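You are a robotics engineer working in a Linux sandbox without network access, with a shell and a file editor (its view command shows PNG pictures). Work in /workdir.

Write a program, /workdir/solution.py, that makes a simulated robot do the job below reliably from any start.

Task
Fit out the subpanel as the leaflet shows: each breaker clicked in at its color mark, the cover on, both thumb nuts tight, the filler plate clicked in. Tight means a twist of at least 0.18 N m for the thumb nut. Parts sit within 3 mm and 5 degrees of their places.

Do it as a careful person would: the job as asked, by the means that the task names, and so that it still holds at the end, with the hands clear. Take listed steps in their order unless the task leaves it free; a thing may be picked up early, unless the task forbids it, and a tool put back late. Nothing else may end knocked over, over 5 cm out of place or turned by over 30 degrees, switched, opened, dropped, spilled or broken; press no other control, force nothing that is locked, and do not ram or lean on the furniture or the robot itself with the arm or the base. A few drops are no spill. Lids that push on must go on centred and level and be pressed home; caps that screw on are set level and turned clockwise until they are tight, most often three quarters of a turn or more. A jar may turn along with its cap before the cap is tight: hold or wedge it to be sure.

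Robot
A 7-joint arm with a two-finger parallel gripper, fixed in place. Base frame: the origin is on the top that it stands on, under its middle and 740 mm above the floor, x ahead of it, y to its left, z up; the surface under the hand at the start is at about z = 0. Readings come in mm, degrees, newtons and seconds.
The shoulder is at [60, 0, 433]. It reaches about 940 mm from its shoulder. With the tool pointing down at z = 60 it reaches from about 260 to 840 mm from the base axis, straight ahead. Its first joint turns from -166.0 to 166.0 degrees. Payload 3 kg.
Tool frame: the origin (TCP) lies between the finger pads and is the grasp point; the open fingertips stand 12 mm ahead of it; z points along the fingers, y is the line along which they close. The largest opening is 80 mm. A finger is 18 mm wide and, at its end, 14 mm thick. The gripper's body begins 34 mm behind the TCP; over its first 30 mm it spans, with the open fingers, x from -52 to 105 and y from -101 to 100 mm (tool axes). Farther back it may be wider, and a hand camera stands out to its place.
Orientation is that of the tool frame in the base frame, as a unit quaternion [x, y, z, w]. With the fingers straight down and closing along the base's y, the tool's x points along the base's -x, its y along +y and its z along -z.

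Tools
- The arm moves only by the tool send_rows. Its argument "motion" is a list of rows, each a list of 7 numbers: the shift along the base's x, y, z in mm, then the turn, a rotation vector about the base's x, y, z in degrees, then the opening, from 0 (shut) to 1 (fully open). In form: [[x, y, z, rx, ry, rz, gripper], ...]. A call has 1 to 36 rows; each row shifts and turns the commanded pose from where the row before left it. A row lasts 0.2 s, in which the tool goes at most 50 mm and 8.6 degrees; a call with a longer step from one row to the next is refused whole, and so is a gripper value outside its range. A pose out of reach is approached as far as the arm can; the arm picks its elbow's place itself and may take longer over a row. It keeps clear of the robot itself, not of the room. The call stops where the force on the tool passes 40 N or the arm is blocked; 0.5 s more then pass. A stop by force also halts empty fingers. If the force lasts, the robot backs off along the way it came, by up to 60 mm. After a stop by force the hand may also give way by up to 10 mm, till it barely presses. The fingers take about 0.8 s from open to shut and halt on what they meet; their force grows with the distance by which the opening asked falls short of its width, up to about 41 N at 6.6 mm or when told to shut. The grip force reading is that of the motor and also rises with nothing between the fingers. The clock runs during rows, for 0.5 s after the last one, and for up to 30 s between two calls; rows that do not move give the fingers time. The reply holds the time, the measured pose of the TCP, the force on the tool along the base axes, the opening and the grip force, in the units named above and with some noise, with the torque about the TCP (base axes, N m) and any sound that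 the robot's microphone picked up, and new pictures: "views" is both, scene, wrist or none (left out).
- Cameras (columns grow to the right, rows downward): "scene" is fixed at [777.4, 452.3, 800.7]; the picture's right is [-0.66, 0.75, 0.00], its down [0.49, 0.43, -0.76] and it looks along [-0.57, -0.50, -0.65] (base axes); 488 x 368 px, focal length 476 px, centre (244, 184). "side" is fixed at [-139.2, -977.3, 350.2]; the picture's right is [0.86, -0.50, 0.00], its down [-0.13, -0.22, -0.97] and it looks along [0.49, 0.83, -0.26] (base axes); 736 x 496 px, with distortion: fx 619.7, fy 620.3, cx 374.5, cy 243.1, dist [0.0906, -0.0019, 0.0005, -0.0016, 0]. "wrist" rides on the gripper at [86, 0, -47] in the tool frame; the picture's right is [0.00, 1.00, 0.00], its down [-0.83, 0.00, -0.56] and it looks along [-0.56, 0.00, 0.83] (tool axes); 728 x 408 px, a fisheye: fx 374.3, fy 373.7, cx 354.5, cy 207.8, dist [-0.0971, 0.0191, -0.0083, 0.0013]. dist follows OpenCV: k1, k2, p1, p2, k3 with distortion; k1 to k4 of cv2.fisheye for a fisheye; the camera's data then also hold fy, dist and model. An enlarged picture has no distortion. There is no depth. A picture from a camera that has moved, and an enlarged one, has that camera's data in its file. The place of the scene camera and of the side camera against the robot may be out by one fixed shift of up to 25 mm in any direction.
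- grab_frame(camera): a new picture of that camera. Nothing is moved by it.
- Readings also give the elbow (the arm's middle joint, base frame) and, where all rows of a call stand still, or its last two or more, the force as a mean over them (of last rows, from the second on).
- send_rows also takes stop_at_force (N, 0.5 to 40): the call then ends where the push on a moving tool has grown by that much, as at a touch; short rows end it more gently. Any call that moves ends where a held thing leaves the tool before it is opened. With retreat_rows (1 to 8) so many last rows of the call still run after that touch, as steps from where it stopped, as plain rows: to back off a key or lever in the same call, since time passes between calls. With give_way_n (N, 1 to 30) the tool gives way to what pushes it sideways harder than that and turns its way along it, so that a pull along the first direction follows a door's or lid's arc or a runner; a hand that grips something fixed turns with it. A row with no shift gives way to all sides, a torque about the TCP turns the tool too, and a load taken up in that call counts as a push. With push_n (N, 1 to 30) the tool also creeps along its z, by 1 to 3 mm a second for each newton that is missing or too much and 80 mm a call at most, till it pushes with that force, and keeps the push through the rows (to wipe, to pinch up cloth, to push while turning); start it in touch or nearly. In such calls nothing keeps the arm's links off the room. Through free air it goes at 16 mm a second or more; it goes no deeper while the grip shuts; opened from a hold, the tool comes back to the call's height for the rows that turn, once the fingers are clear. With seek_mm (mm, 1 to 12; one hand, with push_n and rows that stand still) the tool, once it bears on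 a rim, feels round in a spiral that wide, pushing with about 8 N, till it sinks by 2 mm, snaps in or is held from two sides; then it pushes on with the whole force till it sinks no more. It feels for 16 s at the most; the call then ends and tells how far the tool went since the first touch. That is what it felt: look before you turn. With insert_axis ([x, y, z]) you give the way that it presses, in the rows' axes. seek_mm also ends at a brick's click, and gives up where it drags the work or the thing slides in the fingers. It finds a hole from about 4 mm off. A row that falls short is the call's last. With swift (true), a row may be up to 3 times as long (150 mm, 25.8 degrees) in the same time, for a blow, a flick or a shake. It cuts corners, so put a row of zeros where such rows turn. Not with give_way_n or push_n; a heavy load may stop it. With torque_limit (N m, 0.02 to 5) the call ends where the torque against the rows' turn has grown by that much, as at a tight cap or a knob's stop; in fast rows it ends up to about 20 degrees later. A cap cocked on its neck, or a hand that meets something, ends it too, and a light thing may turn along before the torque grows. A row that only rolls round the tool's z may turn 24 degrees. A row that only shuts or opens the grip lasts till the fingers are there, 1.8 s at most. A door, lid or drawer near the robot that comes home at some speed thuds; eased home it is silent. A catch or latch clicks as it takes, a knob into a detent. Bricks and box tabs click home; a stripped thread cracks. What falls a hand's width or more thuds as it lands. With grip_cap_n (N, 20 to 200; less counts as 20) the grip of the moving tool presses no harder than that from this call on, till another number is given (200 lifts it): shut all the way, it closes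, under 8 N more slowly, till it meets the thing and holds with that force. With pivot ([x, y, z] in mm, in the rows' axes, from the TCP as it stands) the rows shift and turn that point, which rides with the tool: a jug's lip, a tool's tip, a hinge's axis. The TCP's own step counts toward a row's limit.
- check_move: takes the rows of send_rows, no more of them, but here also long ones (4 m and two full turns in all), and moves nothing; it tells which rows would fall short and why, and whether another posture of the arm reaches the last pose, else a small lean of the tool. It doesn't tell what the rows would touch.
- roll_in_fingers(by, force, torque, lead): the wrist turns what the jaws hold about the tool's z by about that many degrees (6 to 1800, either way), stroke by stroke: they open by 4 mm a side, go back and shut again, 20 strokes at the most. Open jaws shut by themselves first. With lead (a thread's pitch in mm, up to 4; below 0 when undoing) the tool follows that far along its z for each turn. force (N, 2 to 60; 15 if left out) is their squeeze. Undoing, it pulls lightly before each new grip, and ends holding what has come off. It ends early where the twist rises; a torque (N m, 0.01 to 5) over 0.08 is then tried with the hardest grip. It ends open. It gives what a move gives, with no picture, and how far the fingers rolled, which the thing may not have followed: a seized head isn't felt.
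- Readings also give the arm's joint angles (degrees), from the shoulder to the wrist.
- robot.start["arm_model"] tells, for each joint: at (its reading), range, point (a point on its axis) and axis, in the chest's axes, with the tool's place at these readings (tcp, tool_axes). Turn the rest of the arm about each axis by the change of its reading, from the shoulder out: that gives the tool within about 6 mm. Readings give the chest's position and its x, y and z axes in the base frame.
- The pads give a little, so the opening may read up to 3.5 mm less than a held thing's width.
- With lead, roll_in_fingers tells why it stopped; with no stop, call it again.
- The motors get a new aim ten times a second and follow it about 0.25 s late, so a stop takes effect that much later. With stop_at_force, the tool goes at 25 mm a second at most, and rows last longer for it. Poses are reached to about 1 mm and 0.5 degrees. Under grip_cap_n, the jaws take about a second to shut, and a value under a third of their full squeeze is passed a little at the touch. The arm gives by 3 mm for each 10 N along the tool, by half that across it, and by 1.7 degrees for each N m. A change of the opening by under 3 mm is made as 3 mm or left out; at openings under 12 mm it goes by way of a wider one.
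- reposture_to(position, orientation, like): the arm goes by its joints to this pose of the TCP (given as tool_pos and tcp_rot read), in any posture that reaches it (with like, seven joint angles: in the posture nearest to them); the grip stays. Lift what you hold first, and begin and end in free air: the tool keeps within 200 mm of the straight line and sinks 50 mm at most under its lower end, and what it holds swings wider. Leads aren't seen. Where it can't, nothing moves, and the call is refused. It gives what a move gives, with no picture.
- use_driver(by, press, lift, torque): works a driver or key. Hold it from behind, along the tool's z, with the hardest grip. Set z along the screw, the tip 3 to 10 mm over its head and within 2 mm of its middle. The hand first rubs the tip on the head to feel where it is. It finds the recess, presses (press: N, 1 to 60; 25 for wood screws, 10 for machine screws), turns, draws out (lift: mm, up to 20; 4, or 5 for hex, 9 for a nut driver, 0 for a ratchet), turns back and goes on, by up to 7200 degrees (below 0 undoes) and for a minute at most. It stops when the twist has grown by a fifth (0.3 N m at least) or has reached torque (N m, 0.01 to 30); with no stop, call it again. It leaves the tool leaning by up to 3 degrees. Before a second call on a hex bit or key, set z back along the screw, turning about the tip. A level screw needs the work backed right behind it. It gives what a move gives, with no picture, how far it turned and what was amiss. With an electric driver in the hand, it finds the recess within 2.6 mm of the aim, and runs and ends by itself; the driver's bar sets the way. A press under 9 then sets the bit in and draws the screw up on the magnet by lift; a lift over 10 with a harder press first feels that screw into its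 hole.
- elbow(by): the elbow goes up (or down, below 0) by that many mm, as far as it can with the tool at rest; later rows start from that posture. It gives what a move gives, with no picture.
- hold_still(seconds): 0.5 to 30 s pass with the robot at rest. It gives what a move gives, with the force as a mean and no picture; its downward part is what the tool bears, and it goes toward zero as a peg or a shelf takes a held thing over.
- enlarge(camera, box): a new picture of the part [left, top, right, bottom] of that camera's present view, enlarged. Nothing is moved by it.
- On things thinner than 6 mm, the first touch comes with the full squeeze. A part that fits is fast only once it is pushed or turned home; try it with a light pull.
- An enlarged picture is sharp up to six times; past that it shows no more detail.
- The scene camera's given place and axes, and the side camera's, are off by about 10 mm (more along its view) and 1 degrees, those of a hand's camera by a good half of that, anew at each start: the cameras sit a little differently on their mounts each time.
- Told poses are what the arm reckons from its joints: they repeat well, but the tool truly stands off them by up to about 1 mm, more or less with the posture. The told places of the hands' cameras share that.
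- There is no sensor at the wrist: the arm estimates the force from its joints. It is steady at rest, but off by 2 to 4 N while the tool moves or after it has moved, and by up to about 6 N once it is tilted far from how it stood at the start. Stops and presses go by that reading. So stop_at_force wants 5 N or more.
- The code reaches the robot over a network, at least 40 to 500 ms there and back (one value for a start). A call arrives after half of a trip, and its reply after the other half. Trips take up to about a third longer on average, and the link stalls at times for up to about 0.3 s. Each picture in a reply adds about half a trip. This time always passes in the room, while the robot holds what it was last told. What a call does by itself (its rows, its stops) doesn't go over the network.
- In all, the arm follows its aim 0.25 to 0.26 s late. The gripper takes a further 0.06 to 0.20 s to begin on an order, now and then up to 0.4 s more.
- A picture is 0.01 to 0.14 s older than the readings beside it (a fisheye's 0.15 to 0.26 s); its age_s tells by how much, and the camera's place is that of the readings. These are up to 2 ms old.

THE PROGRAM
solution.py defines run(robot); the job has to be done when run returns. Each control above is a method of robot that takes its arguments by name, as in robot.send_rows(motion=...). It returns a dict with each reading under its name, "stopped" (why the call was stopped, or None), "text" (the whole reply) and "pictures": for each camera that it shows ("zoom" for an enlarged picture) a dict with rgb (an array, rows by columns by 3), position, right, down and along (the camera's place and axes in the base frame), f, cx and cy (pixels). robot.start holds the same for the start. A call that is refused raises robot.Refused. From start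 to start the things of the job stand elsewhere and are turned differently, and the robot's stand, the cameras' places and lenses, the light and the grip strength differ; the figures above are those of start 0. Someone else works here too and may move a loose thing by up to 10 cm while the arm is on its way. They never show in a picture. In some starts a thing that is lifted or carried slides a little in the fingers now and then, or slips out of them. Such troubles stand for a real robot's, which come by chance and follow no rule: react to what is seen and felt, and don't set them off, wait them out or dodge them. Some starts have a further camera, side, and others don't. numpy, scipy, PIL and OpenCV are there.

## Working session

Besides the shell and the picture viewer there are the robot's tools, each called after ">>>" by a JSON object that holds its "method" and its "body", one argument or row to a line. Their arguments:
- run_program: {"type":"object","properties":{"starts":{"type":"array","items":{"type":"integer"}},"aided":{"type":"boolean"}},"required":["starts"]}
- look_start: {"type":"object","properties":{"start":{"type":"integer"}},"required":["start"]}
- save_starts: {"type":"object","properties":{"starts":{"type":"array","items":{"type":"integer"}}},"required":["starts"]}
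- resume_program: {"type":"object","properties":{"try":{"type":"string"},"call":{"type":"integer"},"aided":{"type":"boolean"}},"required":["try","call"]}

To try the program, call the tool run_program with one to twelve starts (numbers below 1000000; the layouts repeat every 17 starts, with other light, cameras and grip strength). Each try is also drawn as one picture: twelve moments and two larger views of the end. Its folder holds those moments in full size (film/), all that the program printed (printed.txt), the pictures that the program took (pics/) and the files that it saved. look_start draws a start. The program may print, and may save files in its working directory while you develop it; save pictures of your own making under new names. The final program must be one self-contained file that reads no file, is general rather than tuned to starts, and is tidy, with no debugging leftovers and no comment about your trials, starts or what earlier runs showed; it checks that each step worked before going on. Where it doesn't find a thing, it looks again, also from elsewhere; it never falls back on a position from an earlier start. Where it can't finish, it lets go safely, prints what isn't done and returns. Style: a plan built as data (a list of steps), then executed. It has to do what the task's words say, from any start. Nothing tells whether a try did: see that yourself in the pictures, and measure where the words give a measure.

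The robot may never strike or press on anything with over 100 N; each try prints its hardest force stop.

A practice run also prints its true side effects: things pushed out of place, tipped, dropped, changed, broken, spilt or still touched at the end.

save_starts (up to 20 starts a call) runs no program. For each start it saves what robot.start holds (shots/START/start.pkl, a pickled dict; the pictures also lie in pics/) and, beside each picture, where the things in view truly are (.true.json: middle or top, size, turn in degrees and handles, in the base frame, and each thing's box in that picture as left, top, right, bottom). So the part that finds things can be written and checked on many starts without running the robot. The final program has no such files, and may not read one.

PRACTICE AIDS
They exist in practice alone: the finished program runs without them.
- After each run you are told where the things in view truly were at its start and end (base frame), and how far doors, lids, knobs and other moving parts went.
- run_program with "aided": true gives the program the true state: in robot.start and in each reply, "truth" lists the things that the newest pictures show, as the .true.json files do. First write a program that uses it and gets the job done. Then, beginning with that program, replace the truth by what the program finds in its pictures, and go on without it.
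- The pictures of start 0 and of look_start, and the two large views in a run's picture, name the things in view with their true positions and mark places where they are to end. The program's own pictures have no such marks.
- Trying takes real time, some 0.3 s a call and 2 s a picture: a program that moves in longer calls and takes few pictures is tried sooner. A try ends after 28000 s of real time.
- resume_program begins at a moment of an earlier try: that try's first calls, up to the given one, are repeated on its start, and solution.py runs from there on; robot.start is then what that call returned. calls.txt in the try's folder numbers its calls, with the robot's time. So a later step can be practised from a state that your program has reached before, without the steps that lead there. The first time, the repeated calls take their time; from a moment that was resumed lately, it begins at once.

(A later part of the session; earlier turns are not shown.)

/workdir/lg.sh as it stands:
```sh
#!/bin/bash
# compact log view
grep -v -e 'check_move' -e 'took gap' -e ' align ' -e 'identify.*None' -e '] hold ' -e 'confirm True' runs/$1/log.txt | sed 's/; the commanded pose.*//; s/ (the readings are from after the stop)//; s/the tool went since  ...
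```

>>> {"method": "run_program", "body": {
  "starts": [6003,6005,6006,6007,6008,6011,6012,6013,6014,6015,6016,6017]
}}

```text
start 6003: the program ran to its end; ended at 1082 s after 657 calls; force stops 0; side effects: none; picture: runs/033_start6003/film.png
truly, at the start (base frame, mm): subpanel cover middle [271.0, 45.0, 13.0], turned -92.0 degrees; fifteen-amp breaker middle [261.0, -518.0, 12.0], turned -61.0 degrees; twenty-amp breaker middle [142.0, -547.0, 38.0], turned -65.0 degrees; double breaker middle [395.0, -497.0, 25.0], turned 166.0 degrees; twenty-amp breaker middle [400.0, -591.0, 12.0], turned 122.0 degrees; fifteen-amp breaker middle [421.0, -693.0, 12.0], turned 111.0 degrees; ground fault breaker middle [257.0, -663.0, 12.0], turned 28.0 degrees; thumb nut middle [179.0, -720.0, 8.0], turned 160.0 degrees; thumb nut middle [353.0, -774.0, 8.0], turned 3.0 degrees; filler plate middle [498.0, -720.0, 13.0], turned 169.0 degrees; subpanel leaflet middle [584.0, -327.0, 133.0], turned -93.0 degrees
truly, at the end (base frame, mm): subpanel cover middle [310.0, -300.0, 105.0], turned -90.0 degrees; fifteen-amp breaker middle [280.0, -338.0, 77.0], turned -90.0 degrees; twenty-amp breaker middle [280.0, -237.0, 78.0], turned -90.0 degrees; double breaker middle [280.0, -275.0, 77.0], turned -90.0 degrees; twenty-amp breaker middle [280.0, -313.0, 78.0], turned -90.0 degrees; fifteen-amp breaker middle [280.0, -211.0, 77.0], turned -90.0 degrees; ground fault breaker middle [280.0, -364.0, 77.0], turned -90.0 degrees; thumb nut middle [372.0, -195.0, 103.0], turned 58.0 degrees; thumb nut middle [372.0, -405.0, 103.0], turned -106.0 degrees; filler plate middle [280.0, -389.0, 101.0], turned 90.0 degrees; subpanel leaflet middle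 [584.0, -327.0, 133.0], turned -93.0 degrees
truly, parts that move: cordless heat gun trigger slides from 0 (shut) to 8 (open) mm: -0 at the start, -0 to -0 on the way, -0 at the end

start 6005: the program ran to its end; ended at 4281 s after 1678 calls; force stops 4, the hardest at 40 N; side effects: sp bath is still touched; picture: runs/033_start6005/film.png
truly, at the start (base frame, mm): subpanel cover middle [235.0, 509.0, 13.0], turned -77.0 degrees; fifteen-amp breaker middle [199.0, -81.0, 12.0], turned -159.0 degrees; twenty-amp breaker middle [320.0, -131.0, 12.0], turned 102.0 degrees; double breaker middle [442.0, -59.0, 25.0], turned -51.0 degrees; twenty-amp breaker middle [490.0, -173.0, 12.0], turned -105.0 degrees; fifteen-amp breaker middle [350.0, -257.0, 12.0], turned -130.0 degrees; ground fault breaker middle [239.0, -247.0, 12.0], turned 120.0 degrees; thumb nut middle [120.0, -251.0, 8.0], turned 161.0 degrees; thumb nut middle [215.0, -380.0, 8.0], turned 157.0 degrees; filler plate middle [430.0, -274.0, 13.0], turned 179.0 degrees
truly, at the end (base frame, mm): subpanel cover middle [235.0, 509.0, 13.0], turned -77.0 degrees; fifteen-amp breaker middle [350.0, -123.0, 37.0], turned -30.0 degrees; twenty-amp breaker middle [365.0, -19.0, 36.0], turned 100.0 degrees; double breaker middle [267.0, 94.0, 72.0], turned 0.0 degrees; twenty-amp breaker middle [280.0, 214.0, 78.0], turned -91.0 degrees; fifteen-amp breaker middle [280.0, 239.0, 77.0], turned -91.0 degrees; ground fault breaker middle [279.0, 85.0, 138.0], turned -90.0 degrees; thumb nut middle [120.0, -251.0, 8.0], turned 161.0 degrees; thumb nut middle [215.0, -380.0, 8.0], turned 157.0 degrees; filler plate middle [430.0, -274.0, 13.0], turned 179.0 degrees; subpanel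 leaflet middle [608.0, 147.0, 133.0], turned -91.0 degrees
truly, parts that move: cordless heat gun trigger slides from 0 (shut) to 8 (open) mm: -0 at the start, -0 to -0 on the way, -0 at the end; auger drill chuck turns from 0 (shut) to 360 (open) degrees: 0 at the start, 0 to 0 on the way, 0 at the end; auger drill trigger slides from 0 (shut) to 8 (open) mm: -0 at the start, -0 to -0 on the way, -0 at the end; auger drill direction switch slides from -5 (shut) to 5 (open) mm: 5 at the start, 5 to 5 on the way, 5 at the end

start 6006: the program ran to its end; ended at 1698 s after 883 calls; force stops 0; side effects: none; picture: runs/033_start6006/film.png
truly, at the start (base frame, mm): subpanel cover middle [7.0, 339.0, 13.0], turned -15.0 degrees; fifteen-amp breaker middle [521.0, 117.0, 12.0], turned 90.0 degrees; twenty-amp breaker middle [617.0, 155.0, 38.0], turned -1.0 degrees; double breaker middle [549.0, 335.0, 25.0], turned -98.0 degrees; twenty-amp breaker middle [665.0, 335.0, 38.0], turned -19.0 degrees; fifteen-amp breaker middle [737.0, 512.0, 12.0], turned 125.0 degrees; ground fault breaker middle [713.0, 171.0, 12.0], turned -97.0 degrees; thumb nut middle [864.0, 205.0, 8.0], turned 165.0 degrees; thumb nut middle [796.0, 279.0, 8.0], turned 23.0 degrees; filler plate middle [771.0, 356.0, 13.0], turned 140.0 degrees; subpanel leaflet middle [296.0, 608.0, 133.0], turned -1.0 degrees
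truly, at the end (base frame, mm): subpanel cover middle [351.0, 311.0, 105.0], turned 0.0 degrees; fifteen-amp breaker middle [261.0, 280.0, 77.0], turned 0.0 degrees; twenty-amp breaker middle [287.0, 280.0, 78.0], turned 0.0 degrees; double breaker middle [325.0, 280.0, 77.0], turned 1.0 degrees; twenty-amp breaker middle [363.0, 280.0, 78.0], turned 0.0 degrees; fifteen-amp breaker middle [388.0, 280.0, 77.0], turned 0.0 degrees; ground fault breaker middle [414.0, 280.0, 77.0], turned 0.0 degrees; thumb nut middle [455.0, 372.0, 103.0], turned 32.0 degrees; thumb nut middle [245.0, 372.0, 103.0], turned 9.0 degrees; filler plate middle [440.0, 281.0, 101.0], turned -180.0 degrees; subpanel leaflet middle [296.0, 608.0, 133.0], turned -1.0 degrees

start 6007: the program ran to its end; ended at 1233 s after 444 calls; force stops 0; side effects: none; picture: runs/033_start6007/film.png
truly, at the start (base frame, mm): subpanel cover middle [243.0, 105.0, 13.0], turned -89.0 degrees; fifteen-amp breaker middle [125.0, -424.0, 12.0], turned 76.0 degrees; twenty-amp breaker middle [248.0, -552.0, 38.0], turned -89.0 degrees; double breaker middle [357.0, -470.0, 25.0], turned 53.0 degrees; twenty-amp breaker middle [351.0, -567.0, 38.0], turned -79.0 degrees; fifteen-amp breaker middle [467.0, -592.0, 12.0], turned 89.0 degrees; ground fault breaker middle [112.0, -551.0, 37.0], turned -58.0 degrees; thumb nut middle [217.0, -597.0, 8.0], turned -164.0 degrees; thumb nut middle [362.0, -623.0, 8.0], turned 133.0 degrees; filler plate middle [393.0, -765.0, 13.0], turned -77.0 degrees; subpanel leaflet middle [554.0, -268.0, 133.0], turned -85.0 degrees
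truly, at the end (base frame, mm): subpanel cover middle [243.0, 105.0, 13.0], turned -89.0 degrees; fifteen-amp breaker middle [125.0, -424.0, 12.0], turned 76.0 degrees; twenty-amp breaker middle [249.0, -553.0, 38.0], turned -89.0 degrees; double breaker middle [357.0, -470.0, 25.0], turned 53.0 degrees; twenty-amp breaker middle [351.0, -567.0, 38.0], turned -79.0 degrees; fifteen-amp breaker middle [467.0, -592.0, 12.0], turned 89.0 degrees; ground fault breaker middle [112.0, -551.0, 37.0], turned -58.0 degrees; thumb nut middle [217.0, -597.0, 8.0], turned -164.0 degrees; thumb nut middle [362.0, -623.0, 8.0], turned 133.0 degrees; filler plate middle [393.0, -765.0, 13.0], turned -77.0 degrees; subpanel leaflet middle [554.0, -268.0, 133.0], turned -85.0 degrees
truly, parts that move: cordless heat gun trigger slides from 0 (shut) to 8 (open) mm: -0 at the start, -0 to -0 on the way, -0 at the end

start 6008: the program ran to its end; ended at 1170 s after 637 calls; force stops 0; side effects: none; picture: runs/033_start6008/film.png
truly, at the start (base frame, mm): subpanel cover middle [257.0, 203.0, 13.0], turned -76.0 degrees; fifteen-amp breaker middle [69.0, -326.0, 12.0], turned -44.0 degrees; twenty-amp breaker middle [120.0, -462.0, 12.0], turned 82.0 degrees; double breaker middle [373.0, -390.0, 25.0], turned 49.0 degrees; twenty-amp breaker middle [252.0, -475.0, 38.0], turned -98.0 degrees; fifteen-amp breaker middle [442.0, -506.0, 12.0], turned 110.0 degrees; ground fault breaker middle [265.0, -352.0, 12.0], turned 47.0 degrees; thumb nut middle [107.0, -553.0, 8.0], turned -147.0 degrees; thumb nut middle [212.0, -537.0, 8.0], turned 104.0 degrees; filler plate middle [343.0, -491.0, 13.0], turned -156.0 degrees; subpanel leaflet middle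 [561.0, -195.0, 133.0], turned -87.0 degrees
truly, at the end (base frame, mm): subpanel cover middle [309.0, -150.0, 105.0], turned -90.0 degrees; fifteen-amp breaker middle [280.0, -61.0, 77.0], turned -89.0 degrees; twenty-amp breaker middle [280.0, -163.0, 78.0], turned -90.0 degrees; double breaker middle [280.0, -125.0, 77.0], turned -90.0 degrees; twenty-amp breaker middle [280.0, -87.0, 78.0], turned -90.0 degrees; fifteen-amp breaker middle [280.0, -188.0, 77.0], turned -90.0 degrees; ground fault breaker middle [280.0, -214.0, 77.0], turned -91.0 degrees; thumb nut middle [372.0, -45.0, 103.0], turned 123.0 degrees; thumb nut middle [372.0, -255.0, 103.0], turned -8.0 degrees; filler plate middle [280.0, -239.0, 101.0], turned -90.0 degrees; subpanel leaflet middle [561.0, -195.0, 133.0], turned -87.0 degrees
truly, parts that move: cordless heat gun trigger slides from 0 (shut) to 8 (open) mm: -0 at the start, -0 to -0 on the way, -0 at the end; auger drill chuck turns from 0 (shut) to 360 (open) degrees: 0 at the start, 0 to 0 on the way, 0 at the end

start 6011: the program ran to its end; ended at 994 s after 544 calls; force stops 0; side effects: none; picture: runs/033_start6011/film.png
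truly, at the start (base frame, mm): subpanel cover middle [226.0, 315.0, 13.0], turned -99.0 degrees; fifteen-amp breaker middle [213.0, -256.0, 37.0], turned -97.0 degrees; twenty-amp breaker middle [83.0, -283.0, 12.0], turned 112.0 degrees; double breaker middle [328.0, -253.0, 37.0], turned -67.0 degrees; twenty-amp breaker middle [482.0, -312.0, 12.0], turned -154.0 degrees; fifteen-amp breaker middle [315.0, -449.0, 37.0], turned -86.0 degrees; ground fault breaker middle [150.0, -420.0, 37.0], turned -73.0 degrees; thumb nut middle [240.0, -508.0, 8.0], turned 126.0 degrees; thumb nut middle [291.0, -551.0, 8.0], turned 64.0 degrees; filler plate middle [481.0, -504.0, 13.0], turned -7.0 degrees
truly, at the end (base frame, mm): subpanel cover middle [311.0, -51.0, 105.0], turned -90.0 degrees; fifteen-amp breaker middle [280.0, 39.0, 77.0], turned -90.0 degrees; twenty-amp breaker middle [280.0, -63.0, 78.0], turned -90.0 degrees; double breaker middle [280.0, -25.0, 77.0], turned -90.0 degrees; twenty-amp breaker middle [280.0, 13.0, 78.0], turned -90.0 degrees; fifteen-amp breaker middle [280.0, -88.0, 77.0], turned -90.0 degrees; ground fault breaker middle [280.0, -114.0, 77.0], turned -90.0 degrees; thumb nut middle [372.0, -155.0, 103.0], turned 14.0 degrees; thumb nut middle [372.0, 55.0, 103.0], turned -43.0 degrees; filler plate middle [281.0, -140.0, 101.0], turned 89.0 degrees; subpanel leaflet middle [561.0, 4.0, 133.0], turned -81.0 degrees
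truly, parts that move: cordless heat gun trigger slides from 0 (shut) to 8 (open) mm: -0 at the start, -0 to -0 on the way, -0 at the end; auger drill chuck turns from 0 (shut) to 360 (open) degrees: 0 at the start, 0 to 0 on the way, 0 at the end

start 6012: the program ran to its end; ended at 983 s after 584 calls; force stops 0; side effects: none; picture: runs/033_start6012/film.png
truly, at the start (base frame, mm): subpanel cover middle [-7.0, 314.0, 13.0], turned -13.0 degrees; fifteen-amp breaker middle [425.0, 103.0, 12.0], turned 11.0 degrees; twenty-amp breaker middle [667.0, 254.0, 12.0], turned -49.0 degrees; double breaker middle [593.0, 368.0, 25.0], turned -30.0 degrees; twenty-amp breaker middle [688.0, 381.0, 38.0], turned -8.0 degrees; fifteen-amp breaker middle [769.0, 394.0, 12.0], turned -160.0 degrees; ground fault breaker middle [618.0, 91.0, 12.0], turned -15.0 degrees; thumb nut middle [649.0, -37.0, 8.0], turned 148.0 degrees; thumb nut middle [781.0, 300.0, 8.0], turned 33.0 degrees; filler plate middle [795.0, 192.0, 13.0], turned -143.0 degrees; subpanel leaflet middle [330.0, 601.0, 133.0], turned -3.0 degrees; cordless heat gun trigger middle [324.0, 885.0, 302.0], slid to -0.0 (shut 0.0, open 8.0); cordless heat gun middle [305.0, 874.0, 286.0], turned -150.0 degrees
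truly, at the end (base frame, mm): subpanel cover middle [350.0, 311.0, 105.0], turned 0.0 degrees; fifteen-amp breaker middle [261.0, 280.0, 77.0], turned 0.0 degrees; twenty-amp breaker middle [363.0, 280.0, 78.0], turned 0.0 degrees; double breaker middle [325.0, 280.0, 77.0], turned 0.0 degrees; twenty-amp breaker middle [286.0, 280.0, 78.0], turned 0.0 degrees; fifteen-amp breaker middle [388.0, 280.0, 77.0], turned 0.0 degrees; ground fault breaker middle [414.0, 280.0, 77.0], turned 1.0 degrees; thumb nut middle [245.0, 372.0, 103.0], turned 135.0 degrees; thumb nut middle [455.0, 372.0, 103.0], turned 11.0 degrees; filler plate middle [902.0, 208.0, 13.0], turned -140.0 degrees
truly, parts that move: cordless heat gun trigger slides from 0 (shut) to 8 (open) mm: -0 at the start, -0 to -0 on the way, -0 at the end

start 6013: the program ran to its end; ended at 1458 s after 721 calls; force stops 0; side effects: none; picture: runs/033_start6013/film.png
truly, at the start (base frame, mm): subpanel cover middle [239.0, 274.0, 13.0], turned -99.0 degrees; fifteen-amp breaker middle [273.0, -258.0, 12.0], turned 133.0 degrees; twenty-amp breaker middle [138.0, -326.0, 12.0], turned 85.0 degrees; double breaker middle [385.0, -246.0, 25.0], turned -131.0 degrees; twenty-amp breaker middle [384.0, -365.0, 12.0], turned -71.0 degrees; fifteen-amp breaker middle [457.0, -452.0, 37.0], turned -99.0 degrees; ground fault breaker middle [277.0, -464.0, 12.0], turned -140.0 degrees; thumb nut middle [116.0, -591.0, 8.0], turned -11.0 degrees; thumb nut middle [273.0, -562.0, 8.0], turned 108.0 degrees; filler plate middle [366.0, -508.0, 13.0], turned 127.0 degrees
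truly, at the end (base frame, mm): subpanel cover middle [309.0, -50.0, 105.0], turned -90.0 degrees; fifteen-amp breaker middle [280.0, -88.0, 77.0], turned -90.0 degrees; twenty-amp breaker middle [280.0, -63.0, 78.0], turned -90.0 degrees; double breaker middle [280.0, -25.0, 77.0], turned -90.0 degrees; twenty-amp breaker middle [280.0, 13.0, 78.0], turned -90.0 degrees; fifteen-amp breaker middle [280.0, 39.0, 77.0], turned -90.0 degrees; ground fault breaker middle [280.0, -114.0, 77.0], turned -91.0 degrees; thumb nut middle [372.0, -155.0, 103.0], turned -123.0 degrees; thumb nut middle [372.0, 55.0, 103.0], turned 0.0 degrees; filler plate middle [279.0, -139.0, 101.0], turned 90.0 degrees; subpanel leaflet middle [595.0, 18.0, 133.0], turned -87.0 degrees
truly, parts that move: cordless heat gun trigger slides from 0 (shut) to 8 (open) mm: -0 at the start, -0 to -0 on the way, -0 at the end; auger drill chuck turns from 0 (shut) to 360 (open) degrees: 0 at the start, 0 to 0 on the way, 0 at the end

start 6014: the program ran to its end; ended at 1534 s after 714 calls; force stops 0; side effects: none; picture: runs/033_start6014/film.png
truly, at the start (base frame, mm): subpanel cover middle [42.0, 307.0, 13.0], turned 2.0 degrees; fifteen-amp breaker middle [468.0, 92.0, 12.0], turned -149.0 degrees; twenty-amp breaker middle [585.0, 170.0, 12.0], turned 117.0 degrees; double breaker middle [579.0, 432.0, 25.0], turned 92.0 degrees; twenty-amp breaker middle [599.0, 278.0, 12.0], turned 13.0 degrees; fifteen-amp breaker middle [767.0, 372.0, 37.0], turned -25.0 degrees; ground fault breaker middle [711.0, 112.0, 12.0], turned 97.0 degrees; thumb nut middle [862.0, 87.0, 8.0], turned 128.0 degrees; thumb nut middle [875.0, 198.0, 8.0], turned -171.0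 degrees; filler plate middle [804.0, 273.0, 13.0], turned -32.0 degrees; subpanel leaflet middle [421.0, 612.0, 133.0], turned 1.0 degrees
truly, at the end (base frame, mm): subpanel cover middle [351.0, 310.0, 105.0], turned 0.0 degrees; fifteen-amp breaker middle [388.0, 280.0, 77.0], turned 0.0 degrees; twenty-amp breaker middle [363.0, 280.0, 78.0], turned 0.0 degrees; double breaker middle [325.0, 280.0, 77.0], turned 0.0 degrees; twenty-amp breaker middle [286.0, 280.0, 78.0], turned 0.0 degrees; fifteen-amp breaker middle [261.0, 280.0, 77.0], turned 0.0 degrees; ground fault breaker middle [413.0, 280.0, 77.0], turned 0.0 degrees; thumb nut middle [245.0, 372.0, 103.0], turned 119.0 degrees; thumb nut middle [455.0, 372.0, 103.0], turned 17.0 degrees; filler plate middle [439.0, 279.0, 101.0], turned 0.0 degrees; subpanel leaflet middle [421.0, 612.0, 133.0], turned 1.0 degrees

start 6015: the program ran to its end; ended at 1346 s after 674 calls; force stops 4, the hardest at 55 N; side effects: none; picture: runs/033_start6015/film.png
truly, at the start (base frame, mm): subpanel cover middle [12.0, -299.0, 13.0], turned -12.0 degrees; fifteen-amp breaker middle [439.0, -433.0, 12.0], turned -129.0 degrees; twenty-amp breaker middle [623.0, -264.0, 12.0], turned 19.0 degrees; double breaker middle [546.0, -143.0, 25.0], turned -132.0 degrees; twenty-amp breaker middle [634.0, -162.0, 12.0], turned -44.0 degrees; fifteen-amp breaker middle [719.0, -141.0, 12.0], turned 38.0 degrees; ground fault breaker middle [564.0, -380.0, 12.0], turned -140.0 degrees; thumb nut middle [726.0, -431.0, 8.0], turned -86.0 degrees; thumb nut middle [745.0, -339.0, 8.0], turned 138.0 degrees; filler plate middle [741.0, -38.0, 13.0], turned -95.0 degrees; subpanel leaflet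 middle [460.0, 83.0, 133.0], turned 6.0 degrees; cordless heat gun trigger middle [324.0, 385.0, 302.0], slid to -0.0 (shut 0.0, open 8.0); cordless heat gun middle [305.0, 374.0, 286.0], turned -150.0 degrees; battery pack middle [347.0, 398.0, 166.0], turned -150.0 degrees; auger drill chuck middle [466.0, 469.0, 350.0], turned to 0.0 degrees (shut 0.0, open 360.0); auger drill trigger middle [515.0, 554.0, 302.0], slid to -0.0 (shut 0.0, open 8.0)
truly, at the end (base frame, mm): subpanel cover middle [350.0, -191.0, 105.0], turned 0.0 degrees; fifteen-amp breaker middle [261.0, -220.0, 77.0], turned -1.0 degrees; twenty-amp breaker middle [287.0, -220.0, 78.0], turned 0.0 degrees; double breaker middle [325.0, -220.0, 77.0], turned 0.0 degrees; twenty-amp breaker middle [363.0, -220.0, 78.0], turned 0.0 degrees; fifteen-amp breaker middle [388.0, -220.0, 77.0], turned 0.0 degrees; ground fault breaker middle [413.0, -220.0, 77.0], turned 0.0 degrees; thumb nut middle [455.0, -128.0, 103.0], turned -87.0 degrees; thumb nut middle [245.0, -128.0, 103.0], turned 126.0 degrees; filler plate middle [439.0, -221.0, 101.0], turned 180.0 degrees; subpanel leaflet middle [460.0, 83.0, 133.0], turned 6.0 degrees
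truly, parts that move: cordless heat gun trigger slides from 0 (shut) to 8 (open) mm: -0 at the start, -0 to -0 on the way, -0 at the end; auger drill chuck turns from 0 (shut) to 360 (open) degrees: 0 at the start, 0 to 0 on the way, 0 at the end; auger drill trigger slides from 0 (shut) to 8 (open) mm: -0 at the start, -0 to -0 on the way, -0 at the end

start 6016: the program ran to its end; ended at 1079 s after 604 calls; force stops 1, the hardest at 40 N; side effects: none; picture: runs/033_start6016/film.png
truly, at the start (base frame, mm): subpanel cover middle [16.0, 302.0, 13.0], turned 7.0 degrees; fifteen-amp breaker middle [521.0, 86.0, 12.0], turned -45.0 degrees; twenty-amp breaker middle [624.0, 151.0, 38.0], turned 19.0 degrees; double breaker middle [568.0, 358.0, 25.0], turned -78.0 degrees; twenty-amp breaker middle [677.0, 249.0, 38.0], turned -18.0 degrees; fifteen-amp breaker middle [701.0, 407.0, 37.0], turned 13.0 degrees; ground fault breaker middle [734.0, 125.0, 12.0], turned 176.0 degrees; thumb nut middle [747.0, 288.0, 8.0], turned 103.0 degrees; thumb nut middle [831.0, 126.0, 8.0], turned 96.0 degrees; filler plate middle [839.0, 217.0, 13.0], turned 139.0 degrees
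truly, at the end (base frame, mm): subpanel cover middle [350.0, 260.0, 105.0], turned 0.0 degrees; fifteen-amp breaker middle [388.0, 230.0, 77.0], turned 0.0 degrees; twenty-amp breaker middle [363.0, 230.0, 78.0], turned 1.0 degrees; double breaker middle [325.0, 230.0, 77.0], turned 0.0 degrees; twenty-amp breaker middle [287.0, 230.0, 78.0], turned 0.0 degrees; fifteen-amp breaker middle [261.0, 230.0, 77.0], turned 0.0 degrees; ground fault breaker middle [414.0, 230.0, 77.0], turned 0.0 degrees; thumb nut middle [245.0, 322.0, 103.0], turned 92.0 degrees; thumb nut middle [455.0, 322.0, 103.0], turned 79.0 degrees; filler plate middle [439.0, 229.0, 101.0], turned 179.0 degrees; subpanel leaflet middle [443.0, 548.0, 133.0], turned 2.0 degrees
truly, parts that move: cordless heat gun trigger slides from 0 (shut) to 8 (open) mm: -0 at the start, -0 to -0 on the way, -0 at the end

start 6017: the program ran to its end; ended at 1236 s after 719 calls; force stops 6, the hardest at 53 N; side effects: none; picture: runs/033_start6017/film.png
truly, at the start (base frame, mm): subpanel cover middle [256.0, 104.0, 13.0], turned -98.0 degrees; fifteen-amp breaker middle [272.0, -495.0, 12.0], turned 16.0 degrees; twenty-amp breaker middle [60.0, -414.0, 12.0], turned 102.0 degrees; double breaker middle [388.0, -462.0, 25.0], turned 57.0 degrees; twenty-amp breaker middle [314.0, -594.0, 38.0], turned -107.0 degrees; fifteen-amp breaker middle [281.0, -677.0, 12.0], turned -54.0 degrees; ground fault breaker middle [161.0, -632.0, 12.0], turned -27.0 degrees; thumb nut middle [236.0, -583.0, 8.0], turned 53.0 degrees; thumb nut middle [96.0, -775.0, 8.0], turned 138.0 degrees; filler plate middle [397.0, -606.0, 13.0], turned -173.0 degrees
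truly, at the end (base frame, mm): subpanel cover middle [310.0, -249.0, 105.0], turned -90.0 degrees; fifteen-amp breaker middle [280.0, -161.0, 77.0], turned -90.0 degrees; twenty-amp breaker middle [280.0, -263.0, 78.0], turned -90.0 degrees; double breaker middle [280.0, -225.0, 77.0], turned -90.0 degrees; twenty-amp breaker middle [280.0, -187.0, 78.0], turned -90.0 degrees; fifteen-amp breaker middle [280.0, -288.0, 77.0], turned -90.0 degrees; ground fault breaker middle [280.0, -313.0, 77.0], turned -90.0 degrees; thumb nut middle [372.0, -145.0, 103.0], turned -48.0 degrees; thumb nut middle [372.0, -355.0, 103.0], turned 28.0 degrees; filler plate middle [280.0, -338.0, 101.0], turned -90.0 degrees; subpanel leaflet middle [591.0, -297.0, 133.0], turned -87.0 degrees
truly, parts that move: cordless heat gun trigger slides from 0 (shut) to 8 (open) mm: -0 at the start, -0 to -0 on the way, -0 at the end
```

```bash
cd /workdir && bash lg.sh 033_start6007 190 | head -90
```

```text
[5 t7 p1] found panel [ 302.78 -255.15   47.16] -90.2 [0.73 0.37] 
[8 t11 p2] found leaflet [ 528.32 -277.71  131.26] -85.2 [0.82 0.66] 
[27 t48 p9] found cover [236.67 119.89  19.69] -88.8 [0.87 0.45] 
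[31 t53 p11] identify [ 230. -586.] ('thumb nut', ([ 230., -587.,    8.]), ([-0.,  0.,  1.]), '')
[32 t53 p12] identify [ 377. -614.] ('thumb nut', ([ 377., -614.,    8.]), ([ 0., -0.,  1.]), '')
[33 t53 p13] identify [ 128. -418.] ('blue breaker', ([ 137., -414.,   12.]), ([ 1.,  0., -0.]), '')
[34 t53 p14] identify [ 366. -453.] ('green breaker', ([ 371., -457.,   25.]), ([ 1.,  0., -0.]), '')
[35 t53 p15] identify [ 482. -586.] ('blue breaker', ([ 484., -581.,   12.]), ([1., 0., 0.]), '')
[36 t53 p16] identify [ 114. -537.] ('yellow breaker', ([ 123., -541.,   37.]), ([ 0., -0.,  1.]), '')
[37 t53 p17] identify [ 258. -544.] ('red breaker', ([ 261., -542.,   38.]), ([0., 0., 1.]), '')
[38 t53 p18] identify [ 408. -754.] ('filler plate', ([ 411., -759.,   12.]), ([ 0., -0.,  1.]), '')
[39 t53 p19] identify [ 370. -561.] ('red breaker', ([ 365., -556.,   38.]), ([ 0., -0.,  1.]), '')
[39 t53 p19] LEG the blue breaker at slot 1 stage cost 33 tilt 13 w 50 [ 137. -414.   12.] -> [ 157. -368.   12.] [-119.   21.   31.  161.   13.   -9.  -56.] 12.2s
[43 t96 p20] LEG the blue breaker at slot 1 stage cost 22 tilt 0 w 42 [ 123. -405.   12.] -> [ 144. -318.   12.] [-105.   19.   19.  153.  -34.   11.  -96.] 12.3s
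[47 t113 p21] LEG the blue breaker at slot 1 stage cost 27 tilt 0 w 50 [ 107. -425.   12.] -> [ 157. -368.   12.] [-72.  19. -11. 152.  21.  11. -56.] 17.3s
[51 t136 p22] LEG the blue breaker at slot 1 stage cost 22 tilt 0 w 42 [ 125. -407.   12.] -> [ 144. -318.   12.] [-105.   19.   19.  152.  -34.   11.  -96.] 12.2s
[55 t153 p23] LEG the blue breaker at slot 1 stage cost 27 tilt 0 w 50 [ 107. -426.   12.] -> [ 157. -368.   12.] [-72.  19. -12. 151.  21.  11. -56.] 17.2s
[59 t175 p24] LEG the blue breaker at slot 1 stage cost 22 tilt 0 w 42 [ 125. -407.   12.] -> [ 144. -318.   12.] [-105.   19.   19.  152.  -34.   11.  -96.] 12.4s
[63 t193 p25] LEG the blue breaker at slot 1 stage cost 27 tilt 0 w 50 [ 107. -426.   12.] -> [ 157. -368.   12.] [-72.  19. -12. 152.  21.  11. -56.] 17.1s
[67 t215 p26] LEG the blue breaker at slot 1 stage cost 22 tilt 0 w 42 [ 125. -407.   12.] -> [ 144. -318.   12.] [-105.   19.   19.  152.  -34.   11.  -96.] 12.5s
[71 t232 p27] LEG the blue breaker at slot 1 stage cost 27 tilt 0 w 50 [ 107. -426.   12.] -> [ 157. -368.   12.] [-72.  19. -11. 152.  21.  11. -56.] 17.6s
[75 t255 p28] LEG the blue breaker at slot 1 stage cost 22 tilt 0 w 42 [ 125. -407.   12.] -> [ 144. -318.   12.] [-105.   19.   19.  152.  -34.   11.  -96.] 12.6s
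[79 t273 p29] LEG the blue breaker at slot 1 stage cost 27 tilt 0 w 50 [ 107. -426.   12.] -> [ 157. -368.   12.] [-72.  19. -11. 152.  21.  11. -56.] 17.2s
[83 t295 p30] LEG the blue breaker at slot 1 stage cost 22 tilt 0 w 42 [ 125. -407.   12.] -> [ 144. -318.   12.] [-105.   19.   19.  152.  -34.   11.  -96.] 12.4s
[87 t312 p31] LEG the blue breaker at slot 1 stage cost 27 tilt 0 w 50 [ 107. -426.   12.] -> [ 157. -368.   12.] [-72.  19. -11. 152.  21.  11. -56.] 17.1s
[91 t334 p32] LEG the blue breaker at slot 1 stage cost 22 tilt 0 w 42 [ 125. -407.   12.] -> [ 144. -318.   12.] [-105.   19.   19.  152.  -34.   11.  -96.] 12.0s
[95 t351 p33] LEG the blue breaker at slot 1 stage cost 27 tilt 0 w 50 [ 107. -426.   12.] -> [ 157. -368.   12.] [-72.  19. -11. 152.  21.  11. -56.] 15.7s
[99 t372 p34] LEG the blue breaker at slot 1 stage cost 22 tilt 0 w 42 [ 125. -407.   12.] -> [ 144. -318.   12.] [-104.   19.   19.  152.  -34.   11.  -96.] 9.5s
[103 t386 p35] LEG the blue breaker at slot 1 stage cost 27 tilt 0 w 50 [ 107. -426.   12.] -> [ 157. -368.   12.] [-72.  19. -11. 152.  21.  11. -56.] 15.2s
[107 t407 p36] LEG the blue breaker at slot 1 stage cost 22 tilt 0 w 42 [ 125. -407.   12.] -> [ 144. -318.   12.] [-105.   19.   19.  152.  -34.   11.  -96.] 10.5s
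[111 t422 p37] LEG the blue breaker at slot 1 stage cost 27 tilt 0 w 50 [ 107. -426.   12.] -> [ 157. -368.   12.] [-72.  19. -11. 151.  21.  11. -56.] 15.6s
[115 t443 p38] LEG the blue breaker at slot 1 stage cost 22 tilt 0 w 42 [ 125. -407.   12.] -> [ 144. -318.   12.] [-105.   19.   19.  152.  -34.   11.  -96.] 11.3s
[119 t459 p39] LEG the blue breaker at slot 1 stage cost 27 tilt 0 w 50 [ 107. -426.   12.] -> [ 157. -368.   12.] [-72.  19. -11. 152.  21.  11. -56.] 17.1s
[123 t481 p40] LEG the blue breaker at slot 1 stage cost 22 tilt 0 w 42 [ 125. -407.   12.] -> [ 144. -318.   12.] [-105.   19.   19.  152.  -34.   11.  -96.] 12.8s
[127 t499 p41] LEG the blue breaker at slot 1 stage cost 27 tilt 0 w 50 [ 107. -426.   12.] -> [ 157. -368.   12.] [-72.  19. -11. 152.  21.  11. -56.] 17.0s
[131 t521 p42] LEG the blue breaker at slot 1 stage cost 22 tilt 0 w 42 [ 125. -407.   12.] -> [ 144. -318.   12.] [-105.   19.   19.  152.  -34.   11.  -96.] 12.3s
[135 t538 p43] LEG the blue breaker at slot 1 stage cost 27 tilt 0 w 50 [ 107. -426.   12.] -> [ 157. -368.   12.] [-72.  19. -11. 152.  21.  11. -56.] 15.8s
[139 t559 p44] LEG the blue breaker at slot 1 stage cost 22 tilt 0 w 42 [ 125. -407.   12.] -> [ 144. -318.   12.] [-105.   19.   19.  152.  -34.   11.  -96.] 11.4s
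[143 t576 p45] LEG the blue breaker at slot 1 stage cost 27 tilt 0 w 50 [ 107. -426.   12.] -> [ 157. -368.   12.] [-72.  19. -11. 151.  21.  11. -56.] 15.3s
[147 t596 p46] LEG the blue breaker at slot 1 stage cost 22 tilt 0 w 42 [ 125. -407.   12.] -> [ 144. -318.   12.] [-105.   19.   19.  152.  -34.   11.  -96.] 11.2s
[151 t612 p47] LEG the blue breaker at slot 1 stage cost 27 tilt 0 w 50 [ 107. -426.   12.] -> [ 157. -368.   12.] [-72.  19. -11. 152.  21.  11. -56.] 16.3s
[155 t633 p48] LEG the blue breaker at slot 1 stage cost 22 tilt 0 w 42 [ 125. -407.   12.] -> [ 144. -318.   12.] [-104.   19.   19.  152.  -34.   11.  -96.] 12.5s
[159 t651 p49] STEP the blue breaker at slot 1 False real 1957
[159 t651 p49] LEG the red breaker at slot 2 final cost 59 tilt 0 w 42 [ 261. -542.   38.] -> [ 279. -172.   40.] [ -9.  66. -64. 114.  75.  57. -24.] 0.4s
the red breaker at slot 2: changed by as much as was asked
[169 t667 p50] RECOVER
[171 t669 p50] glance [ 258. -539.    0.]
[176 t674 p52] LEG the red breaker at slot 2 final cost 58 tilt 0 w 42 [ 259. -539.   38.] -> [ 279. -172.   40.] [ -8.  67. -65. 114.  77.  58. -24.] 0.4s
the red breaker at slot 2: changed by as much as was asked
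[186 t691 p53] RECOVER
[188 t694 p53] glance [ 259. -540.    0.]
[203 t720 p58] rummage [ 259. -540.] 180 3 [1949.07    0.14    0.17] [ 476.6 -681.7  128.8] [-0.88  0.45 -0.15] 
[208 t732 p60] identify [ 260. -553.] ('red breaker', ([ 263., -546.,   38.]), ([-0., -0.,  1.]), '')
[208 t732 p60] seek red breaker ['red breaker'] -> [] [(([ 365., -556.,   38.]), False), (([ 263., -546.,   38.]), False)]
[208 t732 p60] LEG the red breaker at slot 2 final cost 58 tilt 0 w 42 [ 263. -546.   38.] -> [ 279. -172.   40.] [ -5.  76. -70. 112.  83.  67. -24.] 0.4s
[213 t743 p61] LEG the red breaker at slot 2 final cost 56 tilt 0 w 42 [ 260. -540.   38.] -> [ 279. -172.   40.] [ -6.  71. -68. 114.  80.  63. -24.] 0.4s
the red breaker at slot 2: changed by as much as was asked
[221 t753 p62] RECOVER
[223 t756 p62] glance [ 259. -540.    0.]
[228 t761 p64] LEG the red breaker at slot 2 final cost 55 tilt 0 w 42 [ 260. -540.   38.] -> [ 279. -172.   40.] [ -7.  69. -67. 114.  79.  61. -24.] 0.3s
the red breaker at slot 2: changed by as much as was asked
[238 t778 p65] RECOVER
[240 t781 p65] glance [ 259. -540.    0.]
[245 t786 p67] LEG the red breaker at slot 2 final cost 55 tilt 0 w 42 [ 260. -540.   38.] -> [ 279. -172.   40.] [ -7.  68. -66. 114.  78.  60. -24.] 0.4s
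the red breaker at slot 2: changed by as much as was asked
[255 t803 p68] RECOVER
[257 t806 p68] glance [ 259. -540.    0.]
[272 t832 p73] rummage [ 260. -540.] 180 3 [1475.32    0.13    0.26] [ 460.6 -685.4  124.7] [ 0.34 -0.94 -0.06] 
[281 t852 p76] rummage [ 461. -685.] 88 3 [5197.64    0.34    0.2 ] [ 454.5 -590.1    8.6] [0.96 0.27 0.02] 
[281 t852 p76] seek red breaker ['red breaker'] -> [] [(([ 365., -556.,   38.]), False), (([ 454., -590.,    9.]), True)]
[281 t852 p76] LEG the red breaker at slot 2 final cost 66 tilt 0 w 42 [ 365. -556.   38.] -> [ 279. -172.   40.] [  -8.   69.  -63.  101.   73.   61. -200.] 8.8s
[286 t875 p77] confirm False red breaker [-0.18  0.08] moved [0. 0.] [ 364.65 -555.64   37.76] 
the red breaker at slot 2: it is not where it was
[286 t875 p77] RECOVER
[298 t894 p80] rummage [ 454. -590.] 180 3 [5757.94    0.4     0.26] [ 333.7 -571.7   35.2] [-0.01 -0.01  1.  ] 
[307 t917 p83] rummage [ 334. -572.] 88 3 [3134.42    0.22    0.36] [ 237.6 -567.9   39.5] [ 0.01 -0.06  1.  ] 
[312 t930 p85] identify [ 356. -566.] ('red breaker', ([ 361., -554.,   38.]), ([-0.,  0.,  1.]), '')
[312 t930 p85] seek red breaker ['red breaker'] -> [] [(([ 238., -568.,   38.]), False), (([ 361., -554.,   38.]), False)]
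[312 t930 p85] LEG the red breaker at slot 2 final cost 71 tilt 0 w 42 [ 361. -554.   38.] -> [ 279. -172.   40.] [  -9.   66.  -60.  102.   69.   58. -200.] 1.0s
[316 t943 p86] confirm False red breaker [-0.13  0.12] moved [0. 0.] [ 360.92 -553.74   37.77] 
the red breaker at slot 2: it is not where it was
[316 t943 p86] RECOVER
[323 t954 p88] identify [ 364. -561.] ('red breaker', ([ 362., -555.,   38.]), ([-0.,  0.,  1.]), '')
[323 t954 p88] seek red breaker ['red breaker'] -> [] [(([ 238., -568.,   38.]), False), (([ 362., -555.,   38.]), False)]
[323 t954 p88] LEG the red breaker at slot 2 final cost 70 tilt 0 w 42 [ 362. -555.   38.] -> [ 279. -172.   40.] [  -9.   67.  -60.  102.   70.   58. -200.] 1.0s
[327 t967 p89] confirm False red breaker [-0.12  0.11] moved [0. 0.] [ 361.77 -554.76   37.77] 
the red breaker at slot 2: it is not where it was
[327 t967 p89] RECOVER
[334 t978 p91] identify [ 364. -561.] ('red breaker', ([ 362., -554.,   38.]), ([-0.,  0.,  1.]), '')
[334 t978 p91] seek red breaker ['red breaker'] -> [] [(([ 238., -568.,   38.]), False), (([ 362., -554.,   38.]), False)]
```

```bash
cd /workdir && bash lg.sh 033_start6012 190 | tail -30; echo; grep -n 'filler' runs/033_start6012/log.txt | cut -c1-200 | head -30
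```

```text
[500 t833 p49] roll 45 3 False 0 111.8
      #505 ['the torque grew by the amount asked
[505 t838 p49] roll 45 3 False 1 111.7
      #510 ['the torque grew by the amount asked
[510 t843 p49] roll 45 3 False 0 111.7
[514 t850 p49] STEP the right thumb nut True real 2870
[514 t850 p49] LEG the filler plate final cost 50 tilt 0 w 4 [795. 193.  12.] -> [439. 280.  88.] [ 17.  62.  -3.  66.   4.  53. -24.] 0.6s
the filler plate: the fingers did not close on it
[525 t866 p50] RECOVER
[527 t869 p50] glance [795. 193.   0.]
[532 t873 p52] identify [885. 204.] ('filler plate', ([888., 207.,  12.]), ([0., 0., 1.]), '')
[533 t873 p53] LEG the filler plate slide cost 55 tilt 38 w 0 [888. 207.  12.] -> [813. 180.  -0.] [  15.   62.   -0.   83.    5.   -3. -184.] 0.7s
the filler plate: changed by as much as was asked
[541 t896 p54] RECOVER
[543 t899 p54] glance [877. 204.   0.]
[557 t923 p59] rummage [886. 205.] 171 3 [3631.21    0.92    0.5 ] [894.2 208.   13.5] [-0.03  0.01  1.  ] 
[566 t941 p62] rummage [894. 208.] 76 3 [3619.09    0.93    0.6 ] [893.9 207.6  13.5] [ 0. -0.  1.] 
[566 t941 p62] seek filler plate ['filler plate'] -> [] [(([894., 208.,  12.]), False)]
[566 t941 p62] LEG the filler plate slide cost 73 tilt 38 w 0 [894. 208.  12.] -> [819. 235.   0.] [  15.   62.   -0.   82.   -3.   -2. -176.] 1.1s
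the filler plate: changed by as much as was asked
[575 t964 p63] RECOVER
[577 t966 p63] glance [882. 213.   0.]
[581 t972 p65] LEG the filler plate slide cost 73 tilt 38 w 0 [894. 208.  12.] -> [819. 235.   0.] [  15.   62.   -0.   82.   -3.   -2. -176.] 1.1s
[584 t983 p66] NO LEG the filler plate
[584 t983 p66] STEP the filler plate False real 3266
[584 t983 p66] NO LEG the filler plate
[584 t983 p66] STEP the filler plate False real 3270
[584 t983 p66] NO LEG the filler plate
[584 t983 p66] STEP the filler plate False real 3273
LEFT ['the filler plate', 'the last check of the breakers'] []

16:[36 t52 p16] identify [793. 192.] ('filler plate', array([795., 193.,  12.]), array([0., 0., 1.]), '')
143:[514 t850 p49] LEG the filler plate final cost 50 tilt 0 w 4 [795. 193.  12.] -> [439. 280.  88.] [ 17.  62.  -3.  66.   4.  53. -24.] 0.6s
144:[518 t855 p50] confirm True filler plate [0.97 0.58] moved [0.7 0.1] [794.64 193.31  12.23] 
146:the filler plate: the fingers did not close on it
149:[532 t873 p52] identify [885. 204.] ('filler plate', array([888., 207.,  12.]), array([0., 0., 1.]), '')
151:[533 t873 p53] LEG the filler plate slide cost 55 tilt 38 w 0 [888. 207.  12.] -> [813. 180.  -0.] [  15.   62.   -0.   83.    5.   -3. -184.] 0.7s
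152:[536 t886 p54] confirm True filler plate [1.   0.69] moved [3.  0.1] [886.01 205.33  12.25] 
154:the filler plate: stopped in row 8: the force on the tool changed by as much as was asked
160:[566 t941 p62] seek filler plate ['filler plate'] -> [] [(array([894., 208.,  12.]), False)]
161:[566 t941 p62] LEG the filler plate slide cost 73 tilt 38 w 0 [894. 208.  12.] -> [819. 235.   0.] [  15.   62.   -0.   82.   -3.   -2. -176.] 1.1s
162:[570 t953 p63] confirm True filler plate [1.  0.7] moved [0.1 0.2] [893.92 207.68  12.25] 
164:the filler plate: stopped in row 10: the force on the tool changed by as much as was asked
168:[581 t972 p65] LEG the filler plate slide cost 73 tilt 38 w 0 [894. 208.  12.] -> [819. 235.   0.] [  15.   62.   -0.   82.   -3.   -2. -176.] 1.1s
169:[584 t983 p66] confirm True filler plate [0.99 0.69] moved [7. 0.] [900.83 208.71  12.25] 
170:[584 t983 p66] NO LEG the filler plate
171:[584 t983 p66] STEP the filler plate False real 3266
172:[584 t983 p66] NO LEG the filler plate
173:[584 t983 p66] STEP the filler plate False real 3270
174:[584 t983 p66] NO LEG the filler plate
175:[584 t983 p66] STEP the filler plate False real 3273
176:LEFT ['the filler plate', 'the last check of the breakers'] []
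```

```bash
cd /workdir && grep ' align ' runs/033_start6007/log.txt | cut -c1-250; echo; grep ' align ' runs/033_start6008/log.txt | cut -c1-250; ls runs/033_start6007/pics | head -40
```

```text
[12 t19 p3] align 3 [51.84 -4.79 -9.97 -0.81  0.34 -3.2 ] panel [ 334.15 -220.48    0.  ] -87.07 res [0.61, 0.66, 0.4]
[14 t25 p4] align 4 [ 17.66 -14.57 -11.77  -1.24   0.51  -0.1 ] panel [ 312.44 -235.13    0.  ] -89.28 res [1.19, 1.48, 0.75, 10.0]
[18 t31 p5] align 5 [ 14.35 -16.1  -13.43  -1.43   0.77   0.3 ] panel [ 312.01 -234.82    0.  ] -89.86 res [1.01, 1.34, 0.58, 10.45, 0.54]
[20 t34 p6] align 6 [ 19.69 -18.51 -15.02  -1.99  -0.08   0.74] panel [ 312.79 -237.47    0.  ] -90.14 res [1.18, 1.59, 1.65, 9.84, 2.07, 2.98]
[22 t38 p7] align 7 [ 18.3  -13.16 -12.78  -0.98   0.42  -0.05] panel [ 310.71 -234.49    0.  ] -89.4 res [1.04, 1.48, 1.38, 10.3, 2.03, 5.37, 2.7]
[24 t42 p8] align 8 [ 17.89 -13.9  -14.03  -1.11   0.49  -0.02] panel [ 310.69 -234.83    0.  ] -89.39 res [1.13, 1.44, 1.59, 10.29, 1.69, 5.0, 3.49, 2.69]
[24 t42 p8] align 8 [ 15.56 -14.03 -13.63  -1.     0.86  -0.37] panel [ 310.07 -234.69    0.  ] -89.18 res [0.48, 0.64, 1.05, 0.59, 0.83, 1.8, 1.12, 0.34]

[12 t19 p3] align 3 [-3.32  8.81 -5.96  0.47  0.05 -0.04] panel [ 306.   -155.48    0.  ] -89.75 res [0.79, 0.78, 0.62]
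[14 t26 p4] align 4 [ 3.07  8.81 -6.75  0.36  0.13 -0.42] panel [ 309.2  -150.72    0.  ] -89.45 res [0.83, 0.81, 0.66, 0.45]
[18 t31 p5] align 5 [ 2.03  6.17 -8.14  0.02  0.07  0.09] panel [ 309.35 -150.37    0.  ] -90.0 res [0.97, 0.82, 0.7, 0.32, 0.15]
[20 t35 p6] align 6 [ 0.95  6.93 -8.09  0.12  0.18  0.18] panel [ 309.23 -149.9     0.  ] -90.0 res [0.96, 0.82, 0.77, 0.43, 0.38, 0.36]
[22 t39 p7] align 7 [ 1.25  6.7  -8.05  0.09  0.13  0.19] panel [ 309.21 -150.04    0.  ] -90.02 res [0.96, 0.82, 0.73, 0.4, 0.39, 0.51, 0.28]
[24 t43 p8] align 8 [ 1.24  6.69 -8.01  0.1   0.11  0.23] panel [ 309.26 -150.08    0.  ] -90.06 res [0.94, 0.85, 0.72, 0.39, 0.46, 0.5, 0.26, 0.28]
[24 t43 p8] align 8 [ 1.06  6.51 -7.97  0.05  0.15  0.23] panel [ 309.24 -150.07    0.  ] -90.07 res [0.48, 0.49, 0.69, 0.37, 0.47, 0.51, 0.29, 0.3]
000_scene.json
000_scene.png
000_side.json
000_side.png
000_wrist.json
000_wrist.png
006_wrist.json
006_wrist.png
010_wrist.json
010_wrist.png
015_wrist.json
015_wrist.png
018_wrist.json
018_wrist.png
023_wrist.json
023_wrist.png
025_wrist.json
025_wrist.png
028_wrist.json
028_wrist.png
030_wrist.json
030_wrist.png
034_wrist.json
034_wrist.png
038_wrist.json
038_wrist.png
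039_zoom.json
039_zoom.png
040_zoom.json
040_zoom.png
041_zoom.json
041_zoom.png
043_zoom.json
043_zoom.png
044_zoom.json
044_zoom.png
046_zoom.json
046_zoom.png
047_zoom.json
047_zoom.png
```

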